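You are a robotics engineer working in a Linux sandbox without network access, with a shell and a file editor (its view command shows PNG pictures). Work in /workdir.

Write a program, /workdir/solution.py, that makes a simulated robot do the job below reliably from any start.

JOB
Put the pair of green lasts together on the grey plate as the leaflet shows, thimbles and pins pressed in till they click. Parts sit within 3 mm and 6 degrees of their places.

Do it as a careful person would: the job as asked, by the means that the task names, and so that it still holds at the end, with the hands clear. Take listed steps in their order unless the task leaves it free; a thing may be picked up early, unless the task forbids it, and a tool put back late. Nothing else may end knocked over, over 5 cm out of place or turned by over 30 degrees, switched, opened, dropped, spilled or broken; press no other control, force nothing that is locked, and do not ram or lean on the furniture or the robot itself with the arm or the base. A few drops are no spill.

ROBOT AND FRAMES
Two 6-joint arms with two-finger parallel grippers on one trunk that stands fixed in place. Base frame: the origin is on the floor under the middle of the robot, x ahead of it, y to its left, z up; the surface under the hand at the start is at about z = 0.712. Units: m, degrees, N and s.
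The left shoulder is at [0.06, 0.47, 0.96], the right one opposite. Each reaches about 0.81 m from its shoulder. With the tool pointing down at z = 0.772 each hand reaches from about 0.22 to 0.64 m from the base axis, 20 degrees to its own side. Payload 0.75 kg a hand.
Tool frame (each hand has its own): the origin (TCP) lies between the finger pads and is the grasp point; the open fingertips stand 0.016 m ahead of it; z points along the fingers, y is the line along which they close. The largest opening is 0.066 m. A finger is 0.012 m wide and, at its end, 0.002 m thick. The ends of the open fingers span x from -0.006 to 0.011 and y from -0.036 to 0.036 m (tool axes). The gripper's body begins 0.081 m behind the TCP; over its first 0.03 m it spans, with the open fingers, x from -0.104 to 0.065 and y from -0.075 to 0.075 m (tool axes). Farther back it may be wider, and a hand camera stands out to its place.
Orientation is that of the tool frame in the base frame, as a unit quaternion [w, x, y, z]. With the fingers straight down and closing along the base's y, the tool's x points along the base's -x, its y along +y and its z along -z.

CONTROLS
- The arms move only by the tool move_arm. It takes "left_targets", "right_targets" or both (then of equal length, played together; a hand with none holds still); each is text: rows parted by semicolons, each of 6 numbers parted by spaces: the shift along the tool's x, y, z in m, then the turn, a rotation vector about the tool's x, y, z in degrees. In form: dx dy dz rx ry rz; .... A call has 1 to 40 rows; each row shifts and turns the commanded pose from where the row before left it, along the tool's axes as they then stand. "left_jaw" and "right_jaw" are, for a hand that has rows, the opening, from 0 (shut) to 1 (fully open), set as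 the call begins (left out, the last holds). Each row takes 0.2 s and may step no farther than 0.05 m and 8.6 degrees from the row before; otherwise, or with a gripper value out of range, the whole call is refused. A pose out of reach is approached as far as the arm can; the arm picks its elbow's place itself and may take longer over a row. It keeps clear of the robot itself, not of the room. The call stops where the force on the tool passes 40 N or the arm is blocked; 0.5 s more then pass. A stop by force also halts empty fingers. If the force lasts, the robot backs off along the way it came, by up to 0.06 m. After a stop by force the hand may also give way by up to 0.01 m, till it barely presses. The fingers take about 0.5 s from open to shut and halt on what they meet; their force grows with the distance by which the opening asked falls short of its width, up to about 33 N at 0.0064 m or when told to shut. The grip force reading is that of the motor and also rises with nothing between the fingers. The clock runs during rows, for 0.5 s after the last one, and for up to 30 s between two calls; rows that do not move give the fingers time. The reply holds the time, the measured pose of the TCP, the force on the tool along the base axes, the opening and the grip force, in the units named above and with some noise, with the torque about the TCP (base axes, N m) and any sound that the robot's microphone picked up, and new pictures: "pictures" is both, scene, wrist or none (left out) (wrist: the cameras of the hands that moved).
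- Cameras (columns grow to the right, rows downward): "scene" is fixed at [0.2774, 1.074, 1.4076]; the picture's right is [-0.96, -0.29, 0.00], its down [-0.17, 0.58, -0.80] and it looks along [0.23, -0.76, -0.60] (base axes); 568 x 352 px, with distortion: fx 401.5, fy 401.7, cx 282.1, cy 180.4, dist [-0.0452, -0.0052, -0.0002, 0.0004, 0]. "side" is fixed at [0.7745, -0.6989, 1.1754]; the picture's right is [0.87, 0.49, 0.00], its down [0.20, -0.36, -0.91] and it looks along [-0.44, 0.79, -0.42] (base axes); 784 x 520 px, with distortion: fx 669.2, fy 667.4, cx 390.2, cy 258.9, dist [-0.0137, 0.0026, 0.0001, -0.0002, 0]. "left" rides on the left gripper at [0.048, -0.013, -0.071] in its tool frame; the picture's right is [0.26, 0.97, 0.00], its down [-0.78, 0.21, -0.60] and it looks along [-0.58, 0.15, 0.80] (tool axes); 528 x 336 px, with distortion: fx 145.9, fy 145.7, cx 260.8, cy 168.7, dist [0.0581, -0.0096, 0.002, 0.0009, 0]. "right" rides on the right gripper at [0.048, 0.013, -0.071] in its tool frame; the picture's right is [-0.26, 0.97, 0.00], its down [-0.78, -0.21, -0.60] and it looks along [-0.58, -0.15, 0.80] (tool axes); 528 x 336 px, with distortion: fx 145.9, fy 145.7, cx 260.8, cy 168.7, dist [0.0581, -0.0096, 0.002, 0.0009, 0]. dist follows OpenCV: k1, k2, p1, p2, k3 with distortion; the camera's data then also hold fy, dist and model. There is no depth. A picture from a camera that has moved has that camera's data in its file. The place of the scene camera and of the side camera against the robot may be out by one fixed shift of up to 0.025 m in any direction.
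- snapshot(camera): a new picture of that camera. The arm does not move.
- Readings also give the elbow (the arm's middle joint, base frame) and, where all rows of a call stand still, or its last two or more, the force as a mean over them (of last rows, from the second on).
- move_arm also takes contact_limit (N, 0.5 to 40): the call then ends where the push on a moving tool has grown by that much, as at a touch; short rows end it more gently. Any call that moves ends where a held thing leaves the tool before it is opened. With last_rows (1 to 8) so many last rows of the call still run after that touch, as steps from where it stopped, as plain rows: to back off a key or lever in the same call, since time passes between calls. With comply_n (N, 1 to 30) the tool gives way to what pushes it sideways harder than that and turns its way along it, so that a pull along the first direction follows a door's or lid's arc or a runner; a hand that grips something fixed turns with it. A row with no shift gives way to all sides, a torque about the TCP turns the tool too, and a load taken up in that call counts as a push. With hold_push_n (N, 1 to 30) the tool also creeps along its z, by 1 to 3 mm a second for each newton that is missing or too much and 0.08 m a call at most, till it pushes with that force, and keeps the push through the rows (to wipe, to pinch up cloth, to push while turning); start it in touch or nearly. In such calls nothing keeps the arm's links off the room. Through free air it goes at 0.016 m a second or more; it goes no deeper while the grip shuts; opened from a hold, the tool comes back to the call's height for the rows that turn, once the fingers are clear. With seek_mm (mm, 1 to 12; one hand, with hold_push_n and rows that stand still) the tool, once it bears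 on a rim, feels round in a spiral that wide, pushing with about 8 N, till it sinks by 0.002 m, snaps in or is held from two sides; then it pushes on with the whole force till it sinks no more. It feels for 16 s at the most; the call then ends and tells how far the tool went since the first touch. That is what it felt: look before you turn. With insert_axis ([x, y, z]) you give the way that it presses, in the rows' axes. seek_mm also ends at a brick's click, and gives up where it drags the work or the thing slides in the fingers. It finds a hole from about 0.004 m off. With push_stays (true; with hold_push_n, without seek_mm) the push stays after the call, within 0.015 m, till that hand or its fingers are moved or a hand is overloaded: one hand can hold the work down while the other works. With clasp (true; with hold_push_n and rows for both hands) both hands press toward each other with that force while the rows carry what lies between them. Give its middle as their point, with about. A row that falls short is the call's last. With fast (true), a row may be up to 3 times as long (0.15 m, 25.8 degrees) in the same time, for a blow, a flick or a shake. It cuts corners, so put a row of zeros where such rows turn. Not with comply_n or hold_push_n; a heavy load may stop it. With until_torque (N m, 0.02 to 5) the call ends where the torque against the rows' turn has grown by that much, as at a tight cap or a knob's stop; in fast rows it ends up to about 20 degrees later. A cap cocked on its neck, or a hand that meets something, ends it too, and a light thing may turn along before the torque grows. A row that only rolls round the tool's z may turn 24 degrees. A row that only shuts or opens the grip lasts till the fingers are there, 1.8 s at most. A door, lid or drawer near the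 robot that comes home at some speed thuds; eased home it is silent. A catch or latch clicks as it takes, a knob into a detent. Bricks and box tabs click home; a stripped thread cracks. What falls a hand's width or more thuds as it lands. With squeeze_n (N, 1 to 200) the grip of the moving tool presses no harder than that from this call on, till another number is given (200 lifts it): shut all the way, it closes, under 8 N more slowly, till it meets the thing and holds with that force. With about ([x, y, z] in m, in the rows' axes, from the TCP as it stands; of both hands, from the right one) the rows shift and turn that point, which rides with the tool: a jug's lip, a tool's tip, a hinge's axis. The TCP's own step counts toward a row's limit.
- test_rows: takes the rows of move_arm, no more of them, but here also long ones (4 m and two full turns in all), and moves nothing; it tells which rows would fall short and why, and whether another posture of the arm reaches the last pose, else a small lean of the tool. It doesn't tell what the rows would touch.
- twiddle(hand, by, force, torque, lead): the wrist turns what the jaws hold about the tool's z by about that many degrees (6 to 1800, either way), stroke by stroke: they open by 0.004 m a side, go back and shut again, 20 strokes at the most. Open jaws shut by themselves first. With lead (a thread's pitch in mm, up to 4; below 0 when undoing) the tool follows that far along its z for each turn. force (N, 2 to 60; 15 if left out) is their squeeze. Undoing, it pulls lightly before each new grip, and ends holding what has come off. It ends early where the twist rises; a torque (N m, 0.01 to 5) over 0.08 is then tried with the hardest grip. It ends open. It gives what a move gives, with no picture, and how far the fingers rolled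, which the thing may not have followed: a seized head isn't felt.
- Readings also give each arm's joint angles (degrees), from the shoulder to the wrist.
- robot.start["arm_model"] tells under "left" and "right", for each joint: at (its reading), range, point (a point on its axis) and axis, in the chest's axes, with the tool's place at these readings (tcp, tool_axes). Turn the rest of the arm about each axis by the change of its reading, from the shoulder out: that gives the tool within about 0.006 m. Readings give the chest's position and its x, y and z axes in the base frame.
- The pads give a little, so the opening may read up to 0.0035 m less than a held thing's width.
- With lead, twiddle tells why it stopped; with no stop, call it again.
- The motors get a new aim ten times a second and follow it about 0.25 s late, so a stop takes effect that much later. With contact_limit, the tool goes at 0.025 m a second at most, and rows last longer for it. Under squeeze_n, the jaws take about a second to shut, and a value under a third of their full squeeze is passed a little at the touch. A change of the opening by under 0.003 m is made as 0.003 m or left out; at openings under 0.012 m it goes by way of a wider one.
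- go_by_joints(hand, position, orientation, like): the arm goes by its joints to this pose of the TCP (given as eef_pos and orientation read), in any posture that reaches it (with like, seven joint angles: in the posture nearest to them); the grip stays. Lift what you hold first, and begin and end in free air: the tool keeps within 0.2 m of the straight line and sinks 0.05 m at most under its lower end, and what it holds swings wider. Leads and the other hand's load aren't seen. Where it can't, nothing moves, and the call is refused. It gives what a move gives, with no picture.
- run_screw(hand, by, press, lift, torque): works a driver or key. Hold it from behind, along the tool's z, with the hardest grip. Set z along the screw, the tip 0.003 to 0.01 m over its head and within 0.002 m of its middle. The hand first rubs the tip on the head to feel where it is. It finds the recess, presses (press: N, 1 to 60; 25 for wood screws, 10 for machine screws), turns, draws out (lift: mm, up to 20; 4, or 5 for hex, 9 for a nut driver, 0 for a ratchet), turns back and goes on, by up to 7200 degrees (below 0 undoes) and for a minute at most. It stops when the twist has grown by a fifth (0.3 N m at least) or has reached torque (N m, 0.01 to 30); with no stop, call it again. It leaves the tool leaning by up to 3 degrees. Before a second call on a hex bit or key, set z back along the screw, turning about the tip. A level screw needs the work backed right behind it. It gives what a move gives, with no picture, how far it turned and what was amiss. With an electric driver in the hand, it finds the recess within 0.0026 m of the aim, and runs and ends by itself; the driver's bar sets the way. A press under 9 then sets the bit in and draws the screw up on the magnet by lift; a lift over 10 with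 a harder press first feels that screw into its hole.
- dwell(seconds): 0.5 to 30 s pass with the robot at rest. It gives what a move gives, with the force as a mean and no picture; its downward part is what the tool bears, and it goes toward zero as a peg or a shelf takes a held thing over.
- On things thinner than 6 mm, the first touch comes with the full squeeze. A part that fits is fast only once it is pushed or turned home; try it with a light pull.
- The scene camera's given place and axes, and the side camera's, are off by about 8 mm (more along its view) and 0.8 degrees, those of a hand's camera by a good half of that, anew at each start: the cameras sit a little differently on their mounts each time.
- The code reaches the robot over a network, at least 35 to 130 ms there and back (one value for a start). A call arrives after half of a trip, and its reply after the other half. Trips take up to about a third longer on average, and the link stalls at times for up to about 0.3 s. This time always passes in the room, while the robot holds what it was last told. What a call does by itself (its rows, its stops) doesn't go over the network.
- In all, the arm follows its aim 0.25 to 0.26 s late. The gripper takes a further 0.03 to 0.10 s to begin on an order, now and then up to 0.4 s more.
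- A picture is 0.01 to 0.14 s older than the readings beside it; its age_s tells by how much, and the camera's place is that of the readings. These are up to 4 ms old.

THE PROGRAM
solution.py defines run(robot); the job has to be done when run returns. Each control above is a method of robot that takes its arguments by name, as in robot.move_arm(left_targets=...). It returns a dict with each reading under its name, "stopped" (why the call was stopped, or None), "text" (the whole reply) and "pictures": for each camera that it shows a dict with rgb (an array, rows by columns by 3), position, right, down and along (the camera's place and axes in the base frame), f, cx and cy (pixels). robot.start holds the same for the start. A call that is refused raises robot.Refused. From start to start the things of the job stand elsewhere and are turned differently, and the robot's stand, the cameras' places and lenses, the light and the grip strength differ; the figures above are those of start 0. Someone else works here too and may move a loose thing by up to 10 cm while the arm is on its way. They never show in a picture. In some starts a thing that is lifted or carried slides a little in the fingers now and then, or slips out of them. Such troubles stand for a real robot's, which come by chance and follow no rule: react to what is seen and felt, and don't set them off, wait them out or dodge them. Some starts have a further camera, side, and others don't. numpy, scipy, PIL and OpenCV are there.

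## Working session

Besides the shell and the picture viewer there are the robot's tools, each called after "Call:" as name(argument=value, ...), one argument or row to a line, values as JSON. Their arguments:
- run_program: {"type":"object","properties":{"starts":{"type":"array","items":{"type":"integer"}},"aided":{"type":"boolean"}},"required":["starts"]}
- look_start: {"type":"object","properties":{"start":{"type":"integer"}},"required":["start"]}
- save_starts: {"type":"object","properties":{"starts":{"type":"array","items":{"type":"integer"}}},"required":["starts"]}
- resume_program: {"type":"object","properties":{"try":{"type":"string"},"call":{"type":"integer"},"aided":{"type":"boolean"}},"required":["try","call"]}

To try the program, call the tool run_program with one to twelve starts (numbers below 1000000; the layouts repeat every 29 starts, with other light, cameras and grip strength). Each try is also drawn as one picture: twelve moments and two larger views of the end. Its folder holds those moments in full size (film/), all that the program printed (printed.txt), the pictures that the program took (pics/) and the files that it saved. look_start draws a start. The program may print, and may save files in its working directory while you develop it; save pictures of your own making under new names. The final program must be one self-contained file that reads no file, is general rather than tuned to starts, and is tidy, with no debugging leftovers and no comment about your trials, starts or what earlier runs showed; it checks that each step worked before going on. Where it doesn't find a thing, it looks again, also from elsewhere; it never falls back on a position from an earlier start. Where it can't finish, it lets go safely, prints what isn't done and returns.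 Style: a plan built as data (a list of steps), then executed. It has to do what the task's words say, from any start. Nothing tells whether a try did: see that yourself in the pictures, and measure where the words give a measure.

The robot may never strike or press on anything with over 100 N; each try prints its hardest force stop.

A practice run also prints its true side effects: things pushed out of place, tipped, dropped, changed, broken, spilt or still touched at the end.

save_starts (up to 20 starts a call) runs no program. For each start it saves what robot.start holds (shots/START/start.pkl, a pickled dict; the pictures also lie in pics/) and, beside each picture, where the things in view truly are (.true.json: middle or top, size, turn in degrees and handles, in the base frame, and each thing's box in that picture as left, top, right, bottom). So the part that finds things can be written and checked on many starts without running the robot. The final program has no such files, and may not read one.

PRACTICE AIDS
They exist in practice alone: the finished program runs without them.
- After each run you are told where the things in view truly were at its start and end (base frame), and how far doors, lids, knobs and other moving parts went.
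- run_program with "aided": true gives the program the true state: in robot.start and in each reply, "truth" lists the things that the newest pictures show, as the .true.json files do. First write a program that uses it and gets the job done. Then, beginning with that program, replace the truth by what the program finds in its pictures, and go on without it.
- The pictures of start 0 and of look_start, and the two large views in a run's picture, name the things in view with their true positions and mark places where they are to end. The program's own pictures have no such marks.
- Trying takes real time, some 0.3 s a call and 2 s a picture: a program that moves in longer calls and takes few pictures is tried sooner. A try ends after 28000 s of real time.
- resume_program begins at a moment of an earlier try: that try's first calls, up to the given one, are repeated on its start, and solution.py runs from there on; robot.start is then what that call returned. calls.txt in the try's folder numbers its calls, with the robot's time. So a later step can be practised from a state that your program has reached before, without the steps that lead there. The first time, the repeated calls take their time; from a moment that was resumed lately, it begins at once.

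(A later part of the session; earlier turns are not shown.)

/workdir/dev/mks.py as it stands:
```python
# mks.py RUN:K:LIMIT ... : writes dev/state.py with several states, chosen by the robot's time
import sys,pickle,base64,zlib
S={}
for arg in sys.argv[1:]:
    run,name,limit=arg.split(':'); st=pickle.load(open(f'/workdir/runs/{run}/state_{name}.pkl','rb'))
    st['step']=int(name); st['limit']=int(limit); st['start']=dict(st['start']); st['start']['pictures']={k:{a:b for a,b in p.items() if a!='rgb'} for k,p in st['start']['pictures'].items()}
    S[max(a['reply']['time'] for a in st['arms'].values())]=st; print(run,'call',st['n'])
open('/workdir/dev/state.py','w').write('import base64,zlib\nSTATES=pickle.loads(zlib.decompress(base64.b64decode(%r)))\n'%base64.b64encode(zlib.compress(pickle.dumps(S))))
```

```bash
cd /workdir; cat src/65_survey.py; cat dev/m1.py dev/note.py dev/rec.py dev/mks.py dev/state.py dev/build.py tmp/st.py tmp/p91.py
```

```text
# ---------------------------------------------------------------- surveying the bench

OVERVIEWS = [(0.40, 0.02), (0.33, 0.05), (0.48, 0.05), (0.40, 0.2), (0.36, -0.12)]
# Views of the plate for calibration: distance, turn of the tool, lean, and the lean's direction.
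CALIBRATION_VIEWS = [(0.24, 70, 15, 0), (0.2, 0, 32, 50), (0.2, -80, 32, -50), (0.18, -150, 15, 0), (0.17, 150, 35, 0)]
CLOSE_VIEWS, FURTHER_VIEWS = [(50, 25, 50), (-20, 5, 0)], [(-70, 35, -60), (140, 20, 0)]
# Marks for how well a thing fits the pictures.
SURE, LIKELY, DOUBTFUL, UNLIKELY = 0.66, 0.61, 0.55, 0.48
SWEEPS = {"left": (0.04, 0.115, 0.19, 0.265, 0.33), "right": (0.04, 0.115, 0.19, 0.265, 0.34, 0.41, 0.47)}


def find_plate(bench, arm):
    """Looks for the plate from high up, from one place after another."""
    plate, bordered = bench.plate, plate_mesh(border=True)
    for x, y in [plate.frame[:2, 3]] * plate.known + [(x, y * SIGN[arm.side]) for x, y in OVERVIEWS]:
        tool = bench.viewpoint(arm, np.array([x, y, TABLE]), 0.33, yaw=0)
        if tool is None:
            continue
        bench.travel(arm, tool, WIDEST)
        view = bench.photograph(arm)
        guesses = Chart([view], (0.2, -0.35), (0.7, 0.35), 4 * MM).candidates(bordered, PLATE.lies, 3)
        fit = max((best_fit(view, bordered, guess @ at(yaw=yaw), spread([5, 5, 10], 3))
                   for _, guess in guesses for yaw in (0, 90, 180, 270)), key=lambda fit: fit.worth)
        if fit.weakest > 0.5 and fit.worth > 0.6:
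            if not plate.known:
                plate.put(flat(*fit.frame[:2, 3], heading(fit.frame[:, 0])), loose_doubt(30, 8))
            fit = bench.sight(view, arm, plate, [fit.frame])
            if fit and fit.sound:
                plate.checked = True
                return
    raise Setback("the plate is not in sight")


def views_of(bench, arm, target, ways):
    """Pictures of a point, each taken at a distance, a turn of the tool, a lean, and a direction of that lean."""
    return [bench.look(arm)[0] for way in ways if bench.aim_at(arm, target, *way)]


def sweep(bench, arm):
    """Overlapping pictures of the bench, from the plate outward on the arm's own side."""
    views, sign = [], SIGN[arm.side]
    for offset in SWEEPS[arm.side]:
        tool = bench.viewpoint(arm, bench.plate.frame[:3, 3] + [0, sign * offset, 0], 0.22, -90 * sign)
        if tool is not None:
            bench.travel(arm, tool, WIDEST)
            views.append(bench.look(arm)[0])
    return views


def colourfulness(view, kind, frame):
    """How far from grey the picture is where a thing would be."""
    points = carry(frame, kind.middle + 0.6 * (kind.mesh.points - kind.middle))
    colours = view.sample(view.rgb, view.pixels(points)[None])[0]
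    return np.median(np.ptp(colours, axis=1) / (colours.max(1) + 25))


def appraise(views, kind, guess, doubt=loose_doubt(3, 10)):
    """How well a thing at about a guessed pose fits the nearest views, and its better pose."""
    middle, marks, jitter, later = carry(guess, kind.middle), [], spread(0.8, 0.3), doubt / 5
    views = [view for view in views if view.shows(carry(guess, kind.mesh.points)).mean() > 0.7]
    for view in sorted(views, key=lambda view: np.linalg.norm(view.camera[:3, 3] - middle))[:5 if kind.grey else 3]:
        fit = best_fit(view, kind.mesh, guess, doubt + jitter)
        if fit.count:
            tinge = kind.grey * max(colourfulness(view, kind, fit.frame) - 0.13, 0)
            marks.append(fit.quality - 0.003 * fit.surprise - tinge)
        if fit.sound:
            guess = nudged(guess, doubt @ np.linalg.solve(doubt + jitter, step_to(guess, fit.frame)))
            doubt = later
    return (sum(marks) + 0.12) / (len(marks) + 0.3), guess


def likeliest(views, kind, guesses, doubt=loose_doubt(3, 10)):
    """The best mark and pose of a thing near any of some scored guesses, whichever way round."""
    found = [(mark + 0.7 * score, frame) for score, guess in guesses
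             for mark, frame in (appraise(views, kind, lookalike, doubt) for lookalike in kind.lookalikes(guess))]
    return max(found + [(0, None)], key=lambda pair: pair[0])


def scan(bench, views, thing, rest, low, high, apart=22 * MM):
    """Scored guesses at where a thing rests within a stretch of the bench, and the views without its neighbours."""
    kind, small = thing.kind, thing.kind.radius < 0.035
    foot, terrain = TABLE + carry(rest, kind.mesh.points)[:, 2].min(), bench.terrain(without=thing)
    neighbours = [other.points for other in bench.standing() if other is not thing and other.points[:, 2].min() > foot - 8 * MM]
    views = [view.without(neighbours) for view in views]
    guesses = [(score, guess) for score, guess in Chart(views, low, high, 1.5 * MM if small else 3 * MM).candidates(kind.mesh, rest, 30, apart)
               if abs(terrain.height(carry(guess, kind.middle)) - foot) < 5 * MM]
    return views, guesses[:14 if small else 3]


def identify(bench, views, thing, rests, low, high):
    """Puts a thing where it most likely rests within a stretch of the bench, or leaves it unknown."""
    thing.known, thing.checked, found = False, False, []
    for rest in rests:
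        masked, guesses = scan(bench, views, thing, rest, low, high)
        fresh = [pair for pair in guesses if all(np.linalg.norm(pair[1][:3, 3] - dud) > 0.015 for dud in bench.duds)]
        found.append(likeliest(masked, thing.kind, fresh))
    mark, frame = max(found, key=lambda pair: pair[0])
    if mark > DOUBTFUL:
        thing.put(frame, loose_doubt(2, 4))


def find_pin(bench, views, pin):
    """Puts a pin in whichever hole of the rack shows one that is not spoken for."""
    rack, pin.known = bench.things["rack"], False
    holes = [rack.frame @ at(x) @ PIN.stands for x in RACK_HOLES] * rack.known
    others = [thing.frame[:3, 3] for thing in bench.standing() if thing.kind is PIN]
    found = [appraise(views, PIN, hole) for hole in holes if all(np.linalg.norm(hole[:3, 3] - o) > 0.015 for o in others)]
    mark, frame = max(found + [(0.5, None)], key=lambda pair: pair[0])
    if frame is not None:
        pin.put(frame, spread([1.5, 1.5, 0.3], 1.5))


def seek(bench, views, thing, low, high):
    """Searches a stretch of the bench for a thing, and for what it stands on. What has fallen may lie on the plate."""
    if thing.kind is PIN:
        find_pin(bench, views, thing)
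        if thing.known or not thing.fallen:
            return
    if thing.kind is TIE:
        bench.things["rest"].known = False
        identify(bench, views, thing, [TIE.stands], low, high)
        if thing.known:
            bench.things["rest"].put(thing.frame @ inverse(TIE.stands), loose_doubt(1, 1))
    else:
        identify(bench, views, thing, [thing.kind.lies] + [at(z=PLATE_TOP) @ thing.kind.lies] * thing.fallen, low, high)


def stretch(bench, side=None):
    """The corners of the part of the bench where the parts lie, or of one side of it."""
    x, y = bench.plate.frame[:2, 3]
    return (x - 0.17, y - 0.53 * (side != "left")), (x + 0.17, y + 0.36 * (side != "right"))


def survey(bench, plate, attempt):
    """Calibrates both arms on the plate and finds all parts."""
    views = []
    for arm in bench.arms.values():
        arm.go_home()
    for arm in bench.arms.values():
        find_plate(bench, arm)
        views_of(bench, arm, plate.middle, CALIBRATION_VIEWS)
        views += sweep(bench, arm)
    plate.pose.observe(plate.frame, spread(0.02, 0.01))
    bench.clear(plate)
    for thing in sorted(bench.things.values(), key=lambda thing: (thing.kind.grey, -thing.kind.radius)):
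        if thing.kind not in (PLATE, REST):
            seek(bench, views, thing, *stretch(bench, thing.name.split()[0] if thing.kind in GREEN else None))
            if thing.known and not thing.kind.grey:
                bench.clear(thing)
    for kind in (HEEL, THIMBLE, PIN):
        left, right = (thing for thing in bench.things.values() if thing.kind is kind)
        if left.known and right.known and left.middle[1] < right.middle[1]:
            left.pose, right.pose = right.pose, left.pose
            left.checked, right.checked = right.checked, left.checked
    return True


def inspect(bench, thing):
    """Looks at a resting thing closely from two sides, or four if in doubt. Returns its mark and its pose."""
    kind, middle, thing.checked, views = thing.kind, thing.middle, False, []
    doubt = loose_doubt(3, 10) + spread([5, 5, 2.5], [5, 5, 5]) * thing.fallen
    for ways in (CLOSE_VIEWS, FURTHER_VIEWS):
        views += views_of(bench, bench.nearest(middle), middle, [(0.11 + kind.radius, *way) for way in ways])
        screened, guesses = [bench.around(view, thing) for view in views], [thing.frame]
        mark, frame = likeliest(screened, kind, [(0, thing.frame)], doubt)
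        if mark < SURE:
            rest, reach = centred(thing.frame), 0.03 + kind.radius
            guesses += [guess for _, guess in scan(bench, views, thing, rest, middle[:2] - reach, middle[:2] + reach, 7 * MM)[1][:6]]
            mark, frame = likeliest(screened, kind, [(0, guess) for guess in guesses], doubt)
        say(f"     inspect {thing.name} mark {mark:.2f} at {np.round(frame[:3, 3] / MM) if mark else ''}")
        if not UNLIKELY < mark < SURE:
            break
    return mark - 0.04 * thing.fallen, frame


def inspections(bench, thing):
    """Inspects the places where a thing may be: where it was, around there, and then all over the bench."""
    was, bench.duds = thing.middle if thing.known else None, []
    if thing.known:
        yield inspect(bench, thing)
    for nearby in (True, False)[was is None:]:
        corners = stretch(bench)
        if nearby:
            arm, spot = bench.nearest(was), np.r_[was[:2], TABLE]
            views = sum((views_of(bench, arm, spot + [0, dy, 0], [(0.2, 90 * np.sign(dy))]) for dy in (-0.07, 0, 0.07)), [])
            corners = np.clip(np.clip(was[:2], *corners) + [[-0.14], [0.14]], *corners)
        else:
            views = sum((sweep(bench, arm) for arm in bench.arms.values()), [])
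        if thing.kind is PIN:
            seek(bench, views, bench.things["rack"], *corners)
        for _ in range(2 if nearby else 5):
            seek(bench, views, thing, *corners)
            if not thing.known:
                break
            bench.duds.append(thing.frame[:3, 3])
            yield inspect(bench, thing)


def locate(bench, thing):
    """Makes sure where a loose thing is. A doubtful sighting counts only if there is no better one anywhere."""
    best = (DOUBTFUL, None)
    for sighting in inspections(bench, thing):
        best = max(best, sighting, key=lambda pair: pair[0])
        if best[0] > LIKELY:
            break
    mark, frame = best
    thing.known = thing.checked = frame is not None
    require(thing.known, f"the {thing.name} is not in sight")
    thing.put(frame, loose_doubt(2, 3) + spread([0, 0, 1], [2, 2, 0]) * thing.fallen)
    if mark > LIKELY:
        bench.clear(thing)
def run(robot):
    robot = Recorder(robot)
    try:
        if 'STATES' in globals():
            state = STATES[min(STATES, key=lambda t: abs(t - robot.start['time']))]
            b = restore(robot, state); steps = PLAN[state['step']:][:state['limit']]
        else: b = Bench(robot); steps = PLAN[:]
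        work(b, steps)
    except Exception:
        say(traceback.format_exc(), True)
TRUE = {'heel plate': 'heel plate', 'body': 'last body', 'thimble': 'steel thimble', 'block': 'instep block', 'pin': 'brass pin', 'tie': 'pair tie', 'plate': 'pairing plate', 'rack': 'pin rack', 'rest': 'tie rest'}
def truth_of(robot, thing):
    key = next(v for k, v in TRUE.items() if thing.name.endswith(k))
    T = [t for t in (robot.truth or []) if t['name'].endswith(key) and 'centre' in t]
    return min(T, key=lambda t: np.linalg.norm(t['centre'] - thing.middle)) if T else None
NOTES = open('notes.txt', 'w')
def say(s, loud=False):
    NOTES.write(s + '\n'); NOTES.flush()
    if loud: print(s, flush=True)
def note(what, arm, thing, step=None):
    r = arm.reply; s = f"{arm.robot.n:4d} {what:14s} {arm.side[0]} op {arm.opening/MM:.1f} F {np.round(r[arm.side+'_ft_force']).astype(int)}"
    if step is not None: s += ' d ' + ' '.join(f'{v:.1f}' for v in step[:3]/MM) + ' | ' + ' '.join(f'{v:.1f}' for v in step[3:]/DEG)
    t = truth_of(arm.robot, thing)
    if t: s += f"  T {np.round(np.array(t['centre'])/MM).astype(int)} y{t['yaw']:.0f} t{t['tilt']} est {np.round(thing.middle/MM,1)} y{heading(thing.frame[:,0]):.0f} t{angle(thing.frame[:3,2],UP):.0f}"
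    if r.get('heard'): s += ' ' + str(r['heard']).upper()
    say(s)
def save(bench, name):
    arms = bench.arms.values(); robot = next(iter(arms)).robot
    state = dict(n=robot.n, doubt=bench.belief.doubt, values=[e.value for e in bench.belief.estimates], cleared=bench.cleared, worker=bench.worker.side,
                 arms={a.side: dict(joints=a.joints, aim=a.aim, push=a.push, extra_lag=a.extra_lag, tints=a.tints, opening=a.opening, parked=a.parked, reply={k: v for k, v in a.reply.items() if k != 'pictures'}) for a in arms},
                 things={n: dict(slot=t.pose.slot.start // 6, known=t.known, checked=t.checked, seated=t.seated, fallen=t.fallen) for n, t in bench.things.items()},
                 start={k: v for k, v in robot.start.items()})
    pickle.dump(state, open(f'state_{name}.pkl', 'wb'))
    say(f'saved {name} {robot.n}')
def restore(robot, state):
    robot.start = state['start']; bench = Bench(robot); bench.belief.doubt = state['doubt'].copy(); bench.cleared = state['cleared']
    for e, v in zip(bench.belief.estimates, state['values']): e.value = v
    bench.worker = bench.arms[state.get('worker') or state.get('active') or 'left']
    for a in bench.arms.values(): a.parked = a is not bench.worker
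    for side, d in state['arms'].items(): bench.arms[side].__dict__.update(d)
    for n, d in state['things'].items():
        t = bench.things[n]; t.pose = bench.belief.estimates[d['slot']]; t.known, t.checked, t.seated = d['known'], d['checked'], d['seated']; t.fallen = d.get('fallen', False)
    robot.n = state['n']
    return bench
FITS = open('fits.pkl', 'wb'); _best_fit, _sight, NOW = best_fit, Bench.sight, []
def best_fit(view, mesh, guess, doubt, hints=()):
    fit = _best_fit(view, mesh, guess, doubt, hints)
    if NOW:
        b, arm, thing = NOW[-1]; tint = np.mean(arm.tints or [np.ones(3)], 0)
        pickle.dump(dict(n=arm.robot.n, side=arm.side, name=thing.name, held=bool(thing.holder), guess=guess, doubt=doubt, camera=view.camera, tool=arm.tool, opening=arm.opening, balance=tint.mean() / tint,
                         other=None if b.other(arm).parked else (b.other(arm).tool, b.other(arm).opening), frames={k: t.frame for k, t in b.things.items() if t.known}, frame=fit.frame, after=fit.doubt, worth=fit.worth, surprise=fit.surprise, count=fit.count, sound=fit.sound), FITS); FITS.flush()
    return fit
def sight(self, view, arm, thing, *a, **k):
    NOW.append((self, arm, thing))
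    try: return _sight(self, view, arm, thing, *a, **k)
< truncated lines 269-294 >
...O1kjrWzK9pAujSpdTQ+p/wQ8Agad78Ajm3eTQ572gb8xAX14t7NwJ2zdPPlTUVQ0nn4OB/GDRM2B/vpNsO0K96PKEGl4Nuoll5X3gaafKfDxgQ0gosjn8pm9nJgn9S5fgm2N+hqCut53wCpHTeuOa4sh/jPX/hrMV6zkiL6aQsJHqq5Ted/Wgol705F2GI+O94HyT94RIKvSv3b5qQXQb4Vm184xkU+v9+8A/Nfc3tSeSTmTz6fEBFL/bzms81aIXEKSBhq3Q8oLQK21ukS/hgP62tYnqtBgW/vnGLtxUpAXO5YylaMr+9fp+6wiQLVxy+cXetWCoTdfUtVMc7/5dFCQVcK3JIp9Fd6WAYOD7cX8WPcrJGcsLAb+3+85tV5mD//TD5zc4xPKQ71tjEhwSgO1PWmvBR2Hp//9B3GJyBdWcnHJPgxy3T9Oszf2ZwjVayyDXob5Cni4ymQr7JoW35IIYjHGO4yH9MO66szq9Qw/5UZTmL1JUXw0P6Y9WKMJ5RqFa9ZQoFHqteaO8aWgNXCB2uFMD42v+CB1QYKaN9piOwnlMLoD/3qPVztYJNrcNfbkQJ5iwQsxgWUQdQdBYkyjMevi7+7g4cMDvYpaYDXn4hPO0MEcT3IcJ70zkMkKFVzjUl/UArjA+UMLmFcYrng66evScBWqB6X/KQIOpOO7yjGeDXbyRSbKRTY7SFYmj+5CLYJLrlZv6odej9pTXw7jwI/ui9JtgkWg0Zulc09jAt2dTt7Yv8HuErt5xQqAZEdO8QvY1yl9Wrp13UUGPsumTRHuBQ+CnM924/xjZQNC/ytKRDitFhpmUgZVD68dNka44/v7BSYL0aGwuV5e/0ayyB404+QaIybKdvNVckiwUf780o1V0rB6+y0CzN02sH/1g+vetEGeKL/3CKHuxii9WXLl2F8ku0TweAZFHBK11/d7FwEa7Z1+RkfbQe5j08L+GQp4Lcg4oKWTjHcviv/EDCu70/ee2opBUKjX7yNml0C04U8xkhi3F6gTV5wLQWuTZPT4vhaAgfd0ldPwHhg5PuXZ80pcOfUnlBidSl0lnwO7j3SDsf590f4K5Lhk6/xUdXAMphGnCIpj+3XR3mpd7wkgWbW1o23D+B1YPbS5EsYT1lpcmIvoQGOEDe9XqGA15+Q6rL7GO/smx38ZQ4Fzj3IyXHKLYJVa4LJe0raIelAptVJeQpIaV120PMohg7h8v3bMe45bp26JFAgPXvvFGnJEjj6XEDSEOOLw1r57+tRYPkS09wxpBKQSTAqXopxthl729ZvocDTTHXHl3hel3iHu0pjvICja5or3n+jmrjUP84sg3TOib7bMF42h+1Nz9wGKLcJSkk0LoWI4sAJCOPRbVkHLA82wJVpa62uHC6G0Jcfp1Zi/Fnia8KuaDIc/XT+eeWeEugVIx12+y/Cw0RGn2rZSwaVDf37w4JLwGd0acJujLvPn2UYMooMt8YlPk1yKoVM8upyf4xPl554/WFBA8SwvZqXqFQCysflupIwvn8vZfJxFzKc7j5h1qZdAmeWfuQOwHi17USuBUKN8NVwU4HavhK4KyY6/zReJ4kKsSvz6yngvbQkLuVTMfRIHNmfjHGbR11XHRY2wo/XWybezywGpc2ux69gXHtrnLOTVBPcP9c68dW7IjCTipjlOQI+77BL9YpZTcARJcubSygG8frVOU4YN1Vo5Tm7sAm8Qi9NETxXBOFebQf2YDxNY3OGO7YP0iqby7mqGJY5avLu/d4GrW2lrx5iezZFWLgZ26ePpZQdwbiVV2XbEvEmuLlD/kicRDFIS6XHJOF16cCYU/bjFzTBlXlsJ4ruFoGKZJffHYy7IYWb0ZjntSLhoMXviyDpekVo2gj4tljzhl4OMixTEr0duScVbSqIv3LqYet/Df56+7tGxygSWLZtmRpjm4Ru+s4P3fuoFcKd5TvZeBqhkFPNVt3kOkpreDK+BNtryF1OvDmrGd7yrjacGxqPIilH+44/aAWZ4ti1fgebYGNhc9E1Yjpy+jLmblNeKzis28/dp0uGOBHJ/rHbMpGhxqOADGzvOUdl3fO8emh+8kBJ+HMm2oI2PD6H6786CvW9j62DhO0vDjwISkfKEkZXPDAfLVnoXPm2DmrWGkhPD0tCJTtqc2bg/Lz8VnX06yskIMvdWxmmn4QU72p51n9vhS0chWYXNzbCjKrCSZvmx6BivU6paRgXlCIcfWzQDI9ddBI7a24h+5d7rpV+bYVuO839LS1NILDsTdjbY+lozjwrDT6Mj/rukMa9H89HXjHJtUezUNPqmovVGH8w6azrq1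X1IFrsK5y3MQulhlbpC+L6VWQc1SXv1YLkMbPiizIZyGv7mqWTcH4uaSIg6KVcB3Krpp6brpuMFj462B6NcaKxK9fJyyRI71l3xvNlIjJUjJq/FOfD0TOEtN/oNoKp3QpZS/YYVBazdM5u1TZo6zv70mxlM8gukll1R/cWsh2l6rhIpQ1e6HC+taxogo/pXW8sT6Yj668b4x2V22BTqS8s8SXDxfx7k6+fzUIpbrZ1MtgeGXeHNyyuh7RXjb6ErVmI2EtMcMX13zm7N+xOZC14RN+8vFAqAzlGZO7aifmcUfYyqJpdB+nXoz9IhScje56TDv0Y7yYHXabe9/sWoHvaPz0RHUpZcDzCFedpWrwE4zGNsPKU/Ywt66+jxLMf+2tc2mBBjaqc5/hm8PeS9V/TGY9ekHNWRDm3gRqXpoixSxM0n13ANqUgHXHxzJn83KkN5IKCn7+zJMNCG86Qqz5ZyEmLb1Uotp+eP5935bJ6OJXr/nqORRaaUTHvx2Ncf7al9YzLN2uhZ1bd6CTlDGTB53WpAPPZqOHT8WFeHejoIFV532TU0Ss+xxDn55M9nU5+O0cCfRHz6XsOJSC9mU9OVUe1gefpiIJd/hTYKWVRu+noTfT57byIcRifcSTlxAONJti8MLfNbmYS4lxZdPFjZBt4BbQsG4Xz56w7O6MvyWYgtoPGmtoY93ucRLwiQwayvfols01Z6KKQ8N1KjAteSfX8YFgP70z7q7dFZqHQjGOrm67gc7oe2n8gpxbWCzpNGDM/A51599G4A7e7Pyo38+iSOmD7qHfwoFoyUt8ZweGD8/bDvD+Mi87iPMRCYOOO8/GowUt7yYcyfP7qDNu8mZcCFg0RzqV6cWjUuJAYaYyTAoWkNXc1wvFv2yfdnZCM5pvxE+RL26A9QOdx1sRGEJ4bL1XgkIHkhItnHClpg+aQrVtO9TVAZM2MA2q8WSiGdzfvD4zfk1c/vNe6Hl4/zx0X+SgLLdWbmv0M15Mlk3piV3UtLFn7YU2PYAaqfeZ0rBu3y6Op4z52DR7/Z+9bvetKQrkp31SDcd6ur3BTqgzzF+QMUFt+IR5RXObv88H4I4nwx6FxOC4lXbsmeyaj1Kix+0UxvnRaoLUxIgG/8Ixarulp6HBVx8EcXH86385RMypJUGm5WqkvLx2ZcRUcssT4Qg5iZEsrCc7Ee518ZZeJFBfdOMKB8Uet75TvYf75a9LlLz/MQvJfxwo7YLzuzqY7HZi//fxXkrmYf8LHpXd243YpiVrNOzB/cRPZoi3vklCDZ6qRIN6Pzth7eq2KIIHSVJKsWVc8enmvuX8BZzuY2BbNqsb8OwRatJ94JKPNwj351RztMNNmVrFFNgnuCBu5NL1PRSXunGf3YvyFldfOt+UkOCRacOGTUzrSKhMizsX4DYsSsT3PSWAkrlHA9/oOSpeWViwZ3Q6iHeFWfT71MCVqcdNqPP7XjpnZTLU3ae9z1mGvg3UGlnymozJQTFT6eHHMZ9/bDRwtHnWwanZhkZ9IMqpr/1ZxB+NeJkaa5nj9VD39lm3xqCSUaT3R4tTKdvjm8EDYPgnz3Liiq5ErBSHr1obVGD/oI//eA/tfXfgC5cC4NPTQ+u7G0RjnCb5c4FtKgrv13UUS/Omo0Drk6d0V7XDiIm/UUQoJlpzXySqcfAeVWRP1PDD+Qnfuut7T9cDWOG3PC9dMpD59g95DjE//5t+ehdfJMsVLt8SepKMatEHoCq6/7MWdEy3X6kBqTqjtk6vJqO++AocooR0S2W9vmHidBAYXT8wJzUpCn53tpUYdbof7cu4cBakkWHxh55utzinIQPRL0qPAdig0l0/zyyHB3PNbM6TE01Bs8TG1IxivO95ltagEj6tzy/f31N1Go/dMz9PDeOv9+Env6knQHz5fNzs4A22dF7+aH+McOq7remLrQfyFrqnNkztoNrnX0wTjGz5s2zvZsg50lyfeXR6Sjj6fCo0Rw3wuWx341F5SB6eIawLTviUjmy9Zj4MwnjHbsVvlFglihCcVFZono2UhaziEi9ohLYRcGp9OgmvOo0UVnqQgqVpn7dbCdkj+rhcnnkuC6Mc9LhGyaYhP9OSBNIwnON4PPF9EgqgZLx6wnbmNPlqn5B7AeBxpgbVADQmueFRNsf2WjihxlWwGGNecU9lXmF8PwoLLlVS+Z6A1h+aeP4Px+4Y2nT1RdcDdLXfTd2U6WvQsR2sp5jO6WWHLdu56OLjixNXe1BS0zEJNIQjjOjsEogTnksD1yJfxunlpqDBV8Du58L8HPyRsUqf0vR7yHB9e2N6chl6cLHzThnFCGM/rcb718OqydtJCvJ/a9Z8SbcG43/ZKjhzdetjisHf6dcE0dON56fEV2A+XvpjHzu+uB7JAxjkd3TRkkn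133w9sf2mvyiS2sw2QpRXLnd+bhm5pex0qxOukkPzNRV9NGiBi12wX4+ZU5HWOXYe6Lp242EqISWmAsekJ/I4uqUj4fvuF99h+h4PsR7ZEMtiab4hOZE9Ba/XXueaMgG/IE7u4MYYMxb3712olpKAa8cW58Rg/NHnJ2rgMMnAUSPTNMEpGBZ7EWZUYf3QRTTmP7e3sRc4mJaagBLn67rtf2uBzFym/C9tHaWRrBm9MRlf2jzZswfhuo5fo600yZK6Z1Bu6IwV1nJfR/oDXJb7DM7iup5FB6PM814URyWhTzErtcXhdeujE/tyAyvOqaKrF6BQkdkXtwY/Rw+MfdlHujltRDfulxSYvyLqOlFLnXCr40Ppvwy9bFO5PEK+G717ZTfMcbiLjhpAwKr5BorzjkFE1NHXnr50kdR3NLgvnqZjYBucIofeLjKtBXk3NZNSuGHRWO1zsZGMrKGu2nBrTUwUll5byrtp8EwXHtESffoHzZzue3gipalDTJrVOU7iOZLfx2MrNbQOHvK7C97rVcLJv/PLM1Gjk0imLqPbHNxIU3gVWwprJQjXPKq4gvdL1x5XbWsEpIuG7XlQl7I/e/nWn8hWkz7Vunb1iG4xvlf2a3VgJa1UkNpssOY/Y9R6HAjc+N+2zv18UVAljjm90IulfQXGOQX7Xi1thPgcaO+VQJayo/iimeDsKTT0W/LIB54dvzH1j9nRVwq3MSflcXyLQvJuRVW/F2sC1YZr1nj2VsH2FRG74lkso9PKsN7kFOB9+1XoqaXUl7NHvaz9/KQoFKjVP6J7dBt6yKg++ZVZCTDlxmTHXORTL2WbehPPJsIkba8JPVwJfmF/09zvnUfyDuW9jS1vhrfc27tP+lZBV+2nPreRLaNEakRfLxrb9Nd6i6iv7cjvGjfZFx9yLRNoiz8s24bx6VcU+9/OHK0FdMl5Hru4SevKkKLVQog2uLNm4RO5SJViycxicLD6P7p/obqLa07/R18vZzYHoFhbE4Ui08cAvFm473MP2hknZKwmyseHXIC57ZzsnD/fB3zg28Ktl5fu6PfryVubEPtlRuwuWacZNOMzO99pQ02SuLE+DZDcqVPTuS6zU1+SJVk0zSp2iSWt7tIXdjpGrTYhQeHv01cqcE8Eq4qlfNDVf33dXmZlsqClE1kwXUXmPdEM+zrnZqq9p8sInJOKlIL1aDhdPd9swAvOr04J4iN4ebhbmjhbbh2hslC4X6zvetpXrzzszm3IOzm7Zk/nK8izrO9mqtvvILndKgOnzy5d8aY+DaRum8K6/dhNcLJz7OT9Esr6ldoLTxwcXIsNRg56b9TZpb7TU7sp9n9eXQDSwh+eU7gW6xzk9aO4c8iuUR7O6LkyrMNJOk/aqyXgVs9Uc+qvqfi8otp1eYJsN/ZXN+g8LRjowWmK8YgZ/VtDPnl6g2ZbRos0fFmxmUIxkvPr9KVUxK0ZLloxX8z8syMZoaR2R/ipn+adUGU7ZxnjVtP9T5zgyKDJem/+0YA6jwDZHVst/F0fNv6W6jTHU2Jiv9CFHDBrj7EJ0snPaHkaAva3nqmSWXA7icrHAi4d12JEgTjeii+Mu6roRNMbdw9nFBaNrgjg88NQLM54wmo3Nw24HUV1MZZGK7KKx1JXGnEi0MXdxdlcXM5GTVZJXWiQjJicrL6eoSn1dpKgkv5Vu5uxmR3TysPCwc3aimcopKlAtlBRohmpyijJiCzCqwLSn/ufsZoXbMsG4ItVIDpsoyqowDLzc7Nw9zD2c3Vw9GUZyi2h1yNONme3SO6tOheRUFengdjc7F2b1GKeDtOVRzMJpuyOR2hslZVllGTFFFepPWtuqarKYq7ysvIyYMu3tAmVZVUYrREdLZy9avxTk1aj2inJq8jRjFWW1rWPd7Lbb/uopBVV5GllFZZq5mpqqCtPsV09R+yVHc5Uc1UfyNC9Qf5Fn2g/wlIKsCs3tNM8yn//mKOwgBbqflOg1KbIaHuAqFRUG+Kur5Bnob75SUKX5Q0FeVonhLHkFRToXquMWUX8qLJJlUf7pLjl5eXrUlNSUqb1TUGEMADH6biVm4ejo7CVmIebh6eYkZmHp7Okh5mFLFPNwdnaUdBfbLeZsg+uRV6WPDvlFtMBb2RLdPcSwq+0GOlFOnuE56hvschWqC+mmFt60bpjQvCvH+LFVhkaQ4fOBABPduhXvs9QJEUbQDNhpQ/0XNH7gpKBuDgQgBQnqhZuPIUAW801nUveelO+PiEH8v88NeolIS/2K9ze/EqDB8FNp/ZRAArx+uU3riKoeAZ3ezyVOWTiNGMT7yzShlUOVirR/rC2TkDO+mPqvhBg0cdCkoRdJ291CSJi8h4ByrtaO1XCJZpUlMroyeLXg+20ODdiiJw6aSbRWNFfm0PloLq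MvRj8Zahq+pjEkwPsI6r9zBE39evqbnClM8gMmGd1BxdzyEh3e1QSozNfdWmz1ngDd1w/lSfhdxH75ZbLRzZ8a82OPdhNQTV/D7PKX2wjQ9XpjdVlsKfbLoElH98s2ZghsQz3u2e/rJ8A7BmO0jv6IGDTh1wlI7ypHMaM/HYz+QD39DTFIYPCEpPPLvmPwKkD0DgHlUl8MXhPQJTrC6s7PKCTRR0IQ/+/zEz/LpLfEbGhwHBan0gdIjjJttNoMiINZ6++IoR/jzRIRRgfGDZi+dOaHpSPksnnfEFBTwmTqSCLAhwUTNnIIhxKDZP9uGtMJMnZyQo6NH2MUTvh1NtOjM1Xl2avp2gt+voG3mXOiLnhhjgOmNNWWxpIZOlbfWIOc+piFDrL79fEgOyIRJ4Funh621IaoWyaHkwVeDILG2hKJjmIujhYe+BcuKzyw3BiBrqcNv2UEwEMKD8WnBGijz3BiEIe73W7ib9M/mjE54ejl7J35aWrEoNG7LLzCWASoq4+jR5ju6KCxNs7O1DHlYr6bXkfbVFoR/Ia+YhA9qWeBfHwWCJpAC4yjBfaSpbP1rjD7QozSClFEqcNu5gB67WrUqVNJtC9m2uSdMJXqzTtBgATGoIUksYfnrz3fQLQvFRzgHPsy/JvuKPtyZsG2+aPG62SZ4YkBPm9O2roPYERbNsTsnNw9iC5ilo7OVg4DSNVg9rgzeK4LOJ0NXtuEa9Km9WkAqUSae4wJcIM60d/HEoDuMGMGKc21fgNIsf0k1Uo14rfEdT6+3nUxZcEAUgOj+JMNK4Ln6C3gkrq0ogPYDB+/oVw0gM3PoAXQIjGADR9t6o0ctQu3qMviLhw16upY9f0vosYc24MpsaJGDcLOggGU6KvMcGFroTX5AG9KzD3s78OWMxyrEcLG7WJh5ybmYTcwaC30EUcA6haH9zlcjgq4JQ3gcvfacypRAoQwoxdFG26LmUOIezgu2NXfetKx1+mdGMCFF3sGjyEPW7sdlo4DCZGY4bhHozELF2bsdT8JsXiw3jDGFdM51n5DT7R2HC9l2ItDRt/2BhDisXSzcHcXc7FzGjh+aAu2JwEV0Z2JvUP30wAyR5mjnfUmQZnmVCaZ9Tn/5B1GB//AO6yhw/JOG20QKv+FdzQtNQcQ2jiAEGve0kJg+k/eaaIO3vmjCKjQjNbj/zXvUMcx3vIHrUDMcEEyI1kYYmI9YY7zx4G0+UsAZkLBILTxH9dDxkT8fdtwt3Um0lahAYxaaVv/ZALkFuYcFHAKx6VpU37+XyxAOcNOL2bK1o4dteJK0cCpjme5mBvxFy5DTHVqca0jA7jcowV+3oA1/AzdTf841VneYSwfg9bnodzzksq7MJcAJdQyYo/+FfcMT2l494x3t3CytnAU88SneLchwoXCmNsT00VBY6yc3ZyIbj8zJ8YwIKB0POZwIvxzKtKXGmaye4q+Vv72+Dl1OZmwEQ9V6n707cNvj18wsgx013rLdLx3/XxMTaxouQzLV0HjnL2czH+nN3wNdHrMw03yzS9tjseWD/MYaCw5RP6YPTGIx9GO6E7Lyn9mY55E21H6luyenkGctMFAU18XYa+PKI1qjM0NmJS4WHP8q2Ojem2Uc6aLiT5jazXTPJOgfl2jLQ36XsyYFb3XUPOU2kTxzmlLaCKOPfxTrX4E5Wiza4s1iXpNaj1tyjmjDJtzj78005zHK9Mg1v3mnpDf2fFOYYaaTDtarSt/yQQIQ7bxi84qIS2zPSTuHNyqcr3II3gVHm9InPiB7zyomx9Kn7QqA5Gzv3922+cJpYWOFUEbC6Epc0Vn3/vkQf+PjOX3um87QR6aTG78KLM5HRnPjvNPWhdP01nt19DH7Z+LrM1MkfVPJc+crfQCfqb015xNfyoHMkS5EKae+KfiXDND1m3+Ke/+IdXf+rjtT/vIFJA1Ga8uf6rOMvuY81OI/MMWdzC8ynhl2/GnejBDI9VkvPr9aYvMliIZrzmOf0k18m+pMgs0M1630QsS7cNpeT7jrG4fgX87bH+O8UHMYGG1aBRLWFWQk1UcLKwqqCyiaYCKKvLyDL1QeUhhlSZw0UU4Ofmf0pWcwhCyqiJVrWMKiqrDy6p0nZDeMKui38TCIWRV+SFlVQVVqi5IlQrVWFKhkiytbnmaVKgoI4ZtlAcJq3TVTkmNKpgydMIhZVUFhq66iCmsLhpBWKX3SU5pgMg3lKpKM1OgGikOr6oq092kwhCy/6Oqqvy/oKr+31BFD1oOq4o+lZYzUrDwwYnadG2Za7u9CdBFz2eHU0WRCzPTX8d8w9RrYBtTkhtCFc0Zx1BFfyp4dKnLZnhVlHlwR6xUkZErDVZFmXrcYFWUJccNp4ouZiiEOcqDtDdzLjrCrIOgaRhK74XmYj+azR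CqqD8zn2m6V7klIDBsgBg3pCpqsmlpnMpuAqr5rJoWpXgBR+BNv/Z301PDq6Isz7v8HgIm9WFUUTZmoljAVEU/MMXdYVXRB4y4oYfMaLCC8L+uig6Igx/j0b+miv5/Kmcylad/Sc5kMvlrOTN5ylByZuqUf5Yzb0/554NXxpSB6fCdKTSVJZNZkHFmIkAHgRrkVQMYDSVnskiNIGeySI2gi9FIseRMGim2n6SG1sVopH6RM1lsRpAzWWxGkDNpbFhy5u9shpYzaWwGy5mDozZYzvwXozaQ0pByJo3SkHImi9UIcuYfhy1nOFYjhG2AnPmTy/ByJovLCHImfQhxD8dlSDmTxuV3wY5FqIquPRDQVQ/aVBsg2LEIjSDY0Z3DOHzRCW0cQGhIwY5GaKBg93P8DC9nssiMINjRyTAFu+G9M1CwG9k7I8iZf+wdlpz5P/XOCHLmf9Q79OXH3cPNwmXgYsgc+CxRs525xY+xtXCypm/RNNNaBnFooKppOQex6UHqCrqOaBHEucN5J7bE25enm5M79fKbtx19bx+82yHmbhfE6WK309mDXnsdffkgQCNtklizVHS8Rzk5D9yjeNxtPemZx68NaFrSnfLnfW5hLnTMPtu/o9n82l3m6PnZXfseauWMvtr3MuodYV+3/8Rsu465MDXTls31P7tp3/fLutn/e61DdG+w5MnqI4k2voEAZMbKAG10Me0v1vDhV8v3NDUPc6cOeKmPAyhN+rmtEK3F6PrnkLRoe7AXpoUrwuv4AFoP6AkGAVLodFg6+x8v4h3U8lMjB6UoIzqqhRrt8av/FUcNu9kNdhRVoVRi9/T0DOLC65TTdtoNUTwRaFkBLeVzd8RTQpcriNMBD3unsMNBY3ACakW9HHY4iMudiO2o18S4bCwcHfEMOOIZxOFmgTdKaleFhXDzY+xFhKhix1Taz2n45xH76dSfnkGjqbsYy5B7eEMOmqbPsuQZYHnkV0semmNpCQTLfOygig/TzA970k9MjK2dZT9ueCK0M53YgMSJVWj88I3QDoisbYBVQmBQCftLo/APRiluWinqWs0qMWl4YvQT/28d5xue0ziG/a895x++Afo5asiuTxy+GfqxbHDfeUeIIL3ILx2fMCwvzyBOdw8LN49hLigWsHQ01q2+geqQorwC/XqiigpNqVBWUP0rEU15sIjGeKZGV1uG1tCod+wYohD9Rf5/qKEp08QoVdbNxEUKdBaYqxpNLMIG8oMENHkF2sVIRTWa2qWgPJR+pqiorMpQ++jWamrKI11MVPwp+zBkJOUhBDR5Wbo2RrNWGFZBY0pRdFFO/n8uoCkr0BRONZZ+pqrCEqoWKdMcpfBT0RvgKWUGXyXahU8FBQW1/6l8RrdRGqiY/So7jqCisVKPIVS0Ko7O1UGC+gR4xDwTvKtt+BD4NfNfUdE8WPLKYBXtp9VrhpSDWPfahlHRmJ85//ygEfn/B1Q0HRGGMiP6ewKkucGPwZml3mxk3C3U1Bk/3N1CRD9L4bOxKvUofIkAH5gZ41AqWrXPNJKBSCnO7lEyVVAjQBctAOLDq2jMK4WDMjUCYoVgKBUNPjPNmBc9mXLaCCqa/2++ZyH/bhVtNYOTpuIgFc1wUGSMNjPisFqCIcUOVtEe0A8mBFRDP30QoCfkx1lxjw3/XhUNqTPMmezon/4y0f+8itbCvBZQyfwQm/Gh/t+paDmbGMsEQ0VjG6yi/dQZ6LGip6hWQkOpaEQh5olxMY0WAYpZIh/9bEK03y70zymqnRA1aZ7NSFHthWgpqoPQ70nzLydGGqOhVDQWqRFUNBapEeQYGimWijYsqV/kGBqpX1Q0Fptq+qVsAnpMO5oK/IzgTzYjqGh0Nqv+yUWDgzZYRWNRIjOChVJZksxfR01z+t9HbUgVjcVqBBXtj8OWw/aPjhoUtgEq2k8uw6toLC4jqGh0D3EPx2VIFY3G5XediEVoBBWNRWgEnYjuHKaKRiO0cQChIXUiGqGBOhGLzAgqGovMCDoRnQxTJxreO4PGz7DeGUFF+2PvsFS0/6l3RlDR/qPe4cY0xGgH7p9cGhnbLSqi+2PAjTcWF2YmBo+YahLrxts/cBnyxhs9Ur9dUBw0dIa4oMgiNMIFRToh5gXF4QkNvKA4YG1myG0/d4r/XyXGgTvAAGmJ1fERNLg/37eHXWuH1ODoY/TnrcyR1tpBY3SEW5n/sNYOGqNE6kSxwpEiMgQud5xv0QUublbOOOLtnq8331foW64D/Z7jhh7ir1Bf5PbUzh52+h8mM673jViB9zhxqX1Bb8B1Gm/zgpA61p8W0/+y2ZqqrY1Yfnn/m1c5apXoucrUHBOxNvTa4I5owKvniE7AwtHZaai/gh5QAbl2v/vKsFKISlP9nGf9DF4vvCvJN6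6DVoG93miqQ33ItPUlaJSVdxhB0/UKPcEfZbUL/2YTxHhmQ/3Np4X+jMMaHy+GaJeT1a4U3WPXUdhHLvNwPU+0QHv6q2cq0oxXdfjFEXhWWRMdcT7sZmFtZ4HfcFpsJ5q74+MGfXbzD7xL+aex81owa+YHxwroxhHkN85EaisIbn187+GPY6f13qp4q245HHNs+3Lz/Vt4w5stFyF9GP1p7CaXL69796EddqvELd1kUoBcbx1rsGV7Dn8cuzmr9xxcqPcMJsNj8m3/h0j9VJHvKvRL7CyXDIydix7zN2q0iFPot27osbNUof/2B7GjtxMPFgpGctI3DyL6LNgGNHiv/p/G7j79Oq0n47sI/iJ0yS0dp1PGP4X60k+Gz689gPh+0x2Pvv9F6By9d1+T0S5HuFTKnu630L/P/p5H6GH409AZcl49pc7ewQwdvLS4UqPU9ezPQ2eSjF5fWvIMnlE74voQwp0EDuYU/teELpueonhST57Wf7Vikqb54LZfg1Hujeg1ms/R4YAtlfeed/956CqczceUinTA3oR0S9/65/C3K6Zy1yI80Z9CfvjdMyF8NagtSApP3Nd/vmLKR0gLn65qQXO59p/WPtYKG55fO/9QjDwwdAe9B4bO24p2IGOEzkV2YOgOOtCf/UHoWiG6KXtCEGPFJAJ9pZwKzJXzD0PHuOTi6RnEY+G2w5xuR92VpwrT752OsvBgKGYzqHuwBkFTlLEb/8wwNuxjXFhi5m6aG2vo6aWmDjdtf8ZJjZuF03YiU0fJITYzyjLe0PSRnC3MGg38fqKDUiUaqslqnXE3mThSvZoM1NxvJFtq6kVVqFhqDyvBaWT+9cMNugpHHPrxLwz/6THaaV4XH3eZAPXMPKficKmL+hdf+uNy3mmunsdnE6CUDuPHMXoLD+5ZTX9cNTehVf7zFQI87L9V3750GX58exyf5F05xuNJN6lXJXHuzvy8OH/0SvJWq8NEon0yPQf6hzSUVk17uDnXx7CVBHixS6Pe1zLjn/SsX3s4cmn0wttxti1PNbZj5LboAOOc/Ftphh1az3mP/arTQvpj/+fU+4qHCSiAoaNA1w/ZVe3XRXEYudwd8UJEy7SP0P/hdNnDymU4+TuDepNxAiIG8VD/tth8oOKHWBK2+awFXvInHhHgoOaa6Bu5RnQarD/5ZrROgAA9GnF6Hxm2GGWqPSyWnvZdQrQ5Zu8uTE9KNVcr0QeKpqLVr39XT9Bc/5UhoDMV2QFq6Fz6RSl7T2FWYP8fnWD2+35SZM0P9HN2RYYsaOadRhz68a+D6x8e/9SBZZMfKhQa4wlVt7wczwr646eMP95B+Yxbl1C2ltdfn50x9qrDEqm/EtA9PPKqTgvjWSi6Fs/XBMbjwFDK2Y/z8WPmHcGcDD+lHY9q/ml2wcDZhTq2BOCKwgnwPOCds93y7X81u/6hNDx3rpjZ/QKf0jqo93X5ThJQRrVNmVb3JEZpxj1eVmmmAE5/7Nv94vhR10Y8u4SpDpowYNzan6DHkDmz7E8KMxXNvWiVb9Ep7Bam6BulPu/JrpjbRPvQn3FnzShkSFujLAjgQ7enN21Enz8/ZxRiTHX6Yx+mRjmYmaenp704B+3D/7nUF3ZPT9n/A3CfvFc=')))
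import sys,glob
src=''.join(open(f).read() for f in sorted(glob.glob('/workdir/src/[0-9]*.py')))
for f in sys.argv[1:]: src+='\n\n'+open(f).read()
open('/workdir/solution.py','w').write(src)
compile(src,'solution.py','exec'); print(len(src.splitlines()),'lines')
# helpers: restore a bench from a saved state
exec(open('/workdir/dev/lib.py').read())
_n=open('/workdir/dev/note.py').read(); exec(_n[_n.index('def restore'):_n.index("FITS =")])
def say(*a): print(*a)
def note(*a): pass
class Fake: pass
def bench_of(run,k): return restore(Fake(),pickle.load(open(f'/workdir/runs/{run}/state_{k}.pkl','rb')))
def desc(g):
    z=g.tool[:3,2]; return f"y{heading(g.tool[:3,1])-90:.0f} p{np.degrees(np.arcsin(z[0])):.0f} r{np.degrees(np.arcsin(z[1])):.0f}"
exec(open('/workdir/tmp/st.py').read())
for run in ('029_start91','029_start113'):
    b=bench_of(run,11); th=b.things['left block']; S=SEATS['left block']; ter=b.terrain(without=th); ch=list(itertools.product(SIGN,GRASPS[th.kind]))
    print(run,{n:np.round(t.middle*1e3).astype(int).tolist() for n,t in b.things.items() if t.known})
    en=ways(th.kind,shifted(S.frame(b),UP*S.release),ter,ch,S.entry-S.release+0.02); st=ways(th.kind,th.frame,ter,ch)
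    print(len(st),len(en),th.frame[:3,3],angle(th.frame[:3,2],UP), S.frame(b)[:3,3], angle(S.frame(b)[:3,2],UP))
    try: print(choose(b,th,S)[:2],th.cost)
    except Setback as e: print(e)
```

```bash
cd /workdir; cat dev/rec.py; cat tmp/tr.py tmp/slides.py; grep -n "^def \|^class " dev/lib.py; ls runs | tail -15; ls runs/029_start89
```

```text
import pickle, time, os, traceback, sys
np.set_printoptions(precision=2, suppress=True, linewidth=200)
class Recorder:
    def __init__(s, robot):
        s.robot, s.start, s.Refused, s.log = robot, robot.start, robot.Refused, []
        s.f = open('log.pkl', 'wb'); pickle.dump(('start', {}, robot.start), s.f); s.n = 0; s.truth = robot.start.get('truth')
    def __getattr__(s, name):
        if name.startswith('__'): raise AttributeError(name)
        def call(**kw):
            r = getattr(s.robot, name)(**kw); s.n += 1; r['n'] = s.n
            pickle.dump((name, kw, r), s.f); s.f.flush(); s.truth = r.get('truth') or s.truth
            if r.get('heard') or r.get('stopped'): say(f"{s.n:4d} ** heard {r.get('heard')} stopped {r.get('stopped')}")
            return r
        return call
exec(open('/workdir/dev/lib.py').read())
run,name,a,b=sys.argv[1:5]
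for nm,kw,r in load(run)[1:]:
    if int(a)<=r['n']<=int(b):
        s='left' if 'left_targets' in kw or kw.get('hand')=='left' else 'right'
        T=[t for t in (r.get('truth') or []) if name in t['name'] and 'centre' in t]
        print(r['n'],s[0],f"t {r['time']:.1f} op {r[s+'_opening']*1e3:.1f}",np.round(np.array(r[s+'_eef_pos'])*1e3),r.get('heard') or '',(r.get('stopped') or '')[:20],[(np.round(np.array(t['centre'])*1e3).astype(int).tolist(),t['yaw'],t['tilt']) for t in T])
exec(open('/workdir/dev/lib.py').read())
TRUE = {'heel plate': 'heel plate', 'body': 'last body', 'thimble': 'steel thimble', 'block': 'instep block', 'pin': 'brass pin', 'tie': 'pair tie'}
for d in sorted(sum((glob.glob(f'/workdir/runs/{p}*') for p in sys.argv[1:]),[])):
    run=d.split('/')[-1]
    try: F=fits(run); R=replies(run)
    except Exception: continue
    G={}
    for f in F:
        if f['held']: G.setdefault((f['n'],f['name']),[]).append(f)
    for (n,name),g in G.items():
        for i in range(len(g)-2):
            a,m,c=g[i:i+3]
            if np.allclose(m['doubt'],c['doubt'],rtol=0.05,atol=1e-9) and not np.allclose(a['doubt'],m['doubt'],rtol=0.05,atol=1e-9):
                key=next(v for k,v in TRUE.items() if name.endswith(k)); mid=lambda T:carry(T,KINDS[name].middle)
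                T=[t for t in R[n].get('truth') or [] if t['name'].endswith(key) and 'centre' in t]
                if not T: continue
                t=min(T,key=lambda t:np.linalg.norm(t['centre']-mid(a['guess']))); s=step_to(a['guess'],m['frame'])
                own=np.linalg.norm(mid(a['guess'])-a['tool'][:3,3])<0.05
                print(run,n,name,'own' if own else 'HELPER',f"w {a['worth']:.2f}>{m['worth']:.2f} d {np.linalg.norm(mid(m['frame'])-mid(a['guess']))*1e3:.1f}mm {np.linalg.norm(s[3:])/DEG:.1f}deg tilt {angle(a['guess'][:3,2],UP):.0f}>{angle(m['frame'][:3,2],UP):.0f} true {t['tilt']}  z {mid(a['guess'])[2]*1e3:.0f}>{mid(m['frame'])[2]*1e3:.0f} true {t['centre'][2]*1e3:.0f}")
7:def draw(view,lines,sc=2,box=None,gamma=1):
15:def gn(V,x,prior,state,idx,sigs,h=1e-5,verbose=True,wt=1.):
42:def capprior(x0,sg,reg=None):
45:def things(s):
51:def load(run):
58:class End(BaseException): pass
59:class Replay:
76:def fits(run):
83:def replies(run): return {r.get('n',i):r for i,(_,_,r) in enumerate(load(run))}
84:def view_of(R,f):
86:def screens_of(f): return [carry(T,KINDS[k].mesh.points)[KINDS[k].mesh.triangles] for k,T in f['frames'].items() if k!=f['name']]+([carry(f['other'][0],fingers_mesh(f['other'][1]).points)[fingers_mesh(f['other'][1]).triangles]] if f.get('other') else [])
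87:def crop(R,f,frame=None,size=420,gamma=0.7,bare=False,half=None):
99:def grid(ims,cols,path='/workdir/tmp/g.png'):
026_start83
027_start84
028_start76
029_start102
029_start104
029_start105
029_start106
029_start109
029_start113
029_start115
029_start87
029_start88
029_start89
029_start91
029_start99
calls.txt
film
film.png
fits.pkl
log.pkl
notes.txt
pics
printed.txt
solution.py
state_1.pkl
state_10.pkl
state_11.pkl
state_12.pkl
state_2.pkl
state_3.pkl
state_4.pkl
state_5.pkl
state_6.pkl
state_7.pkl
state_8.pkl
state_9.pkl
```

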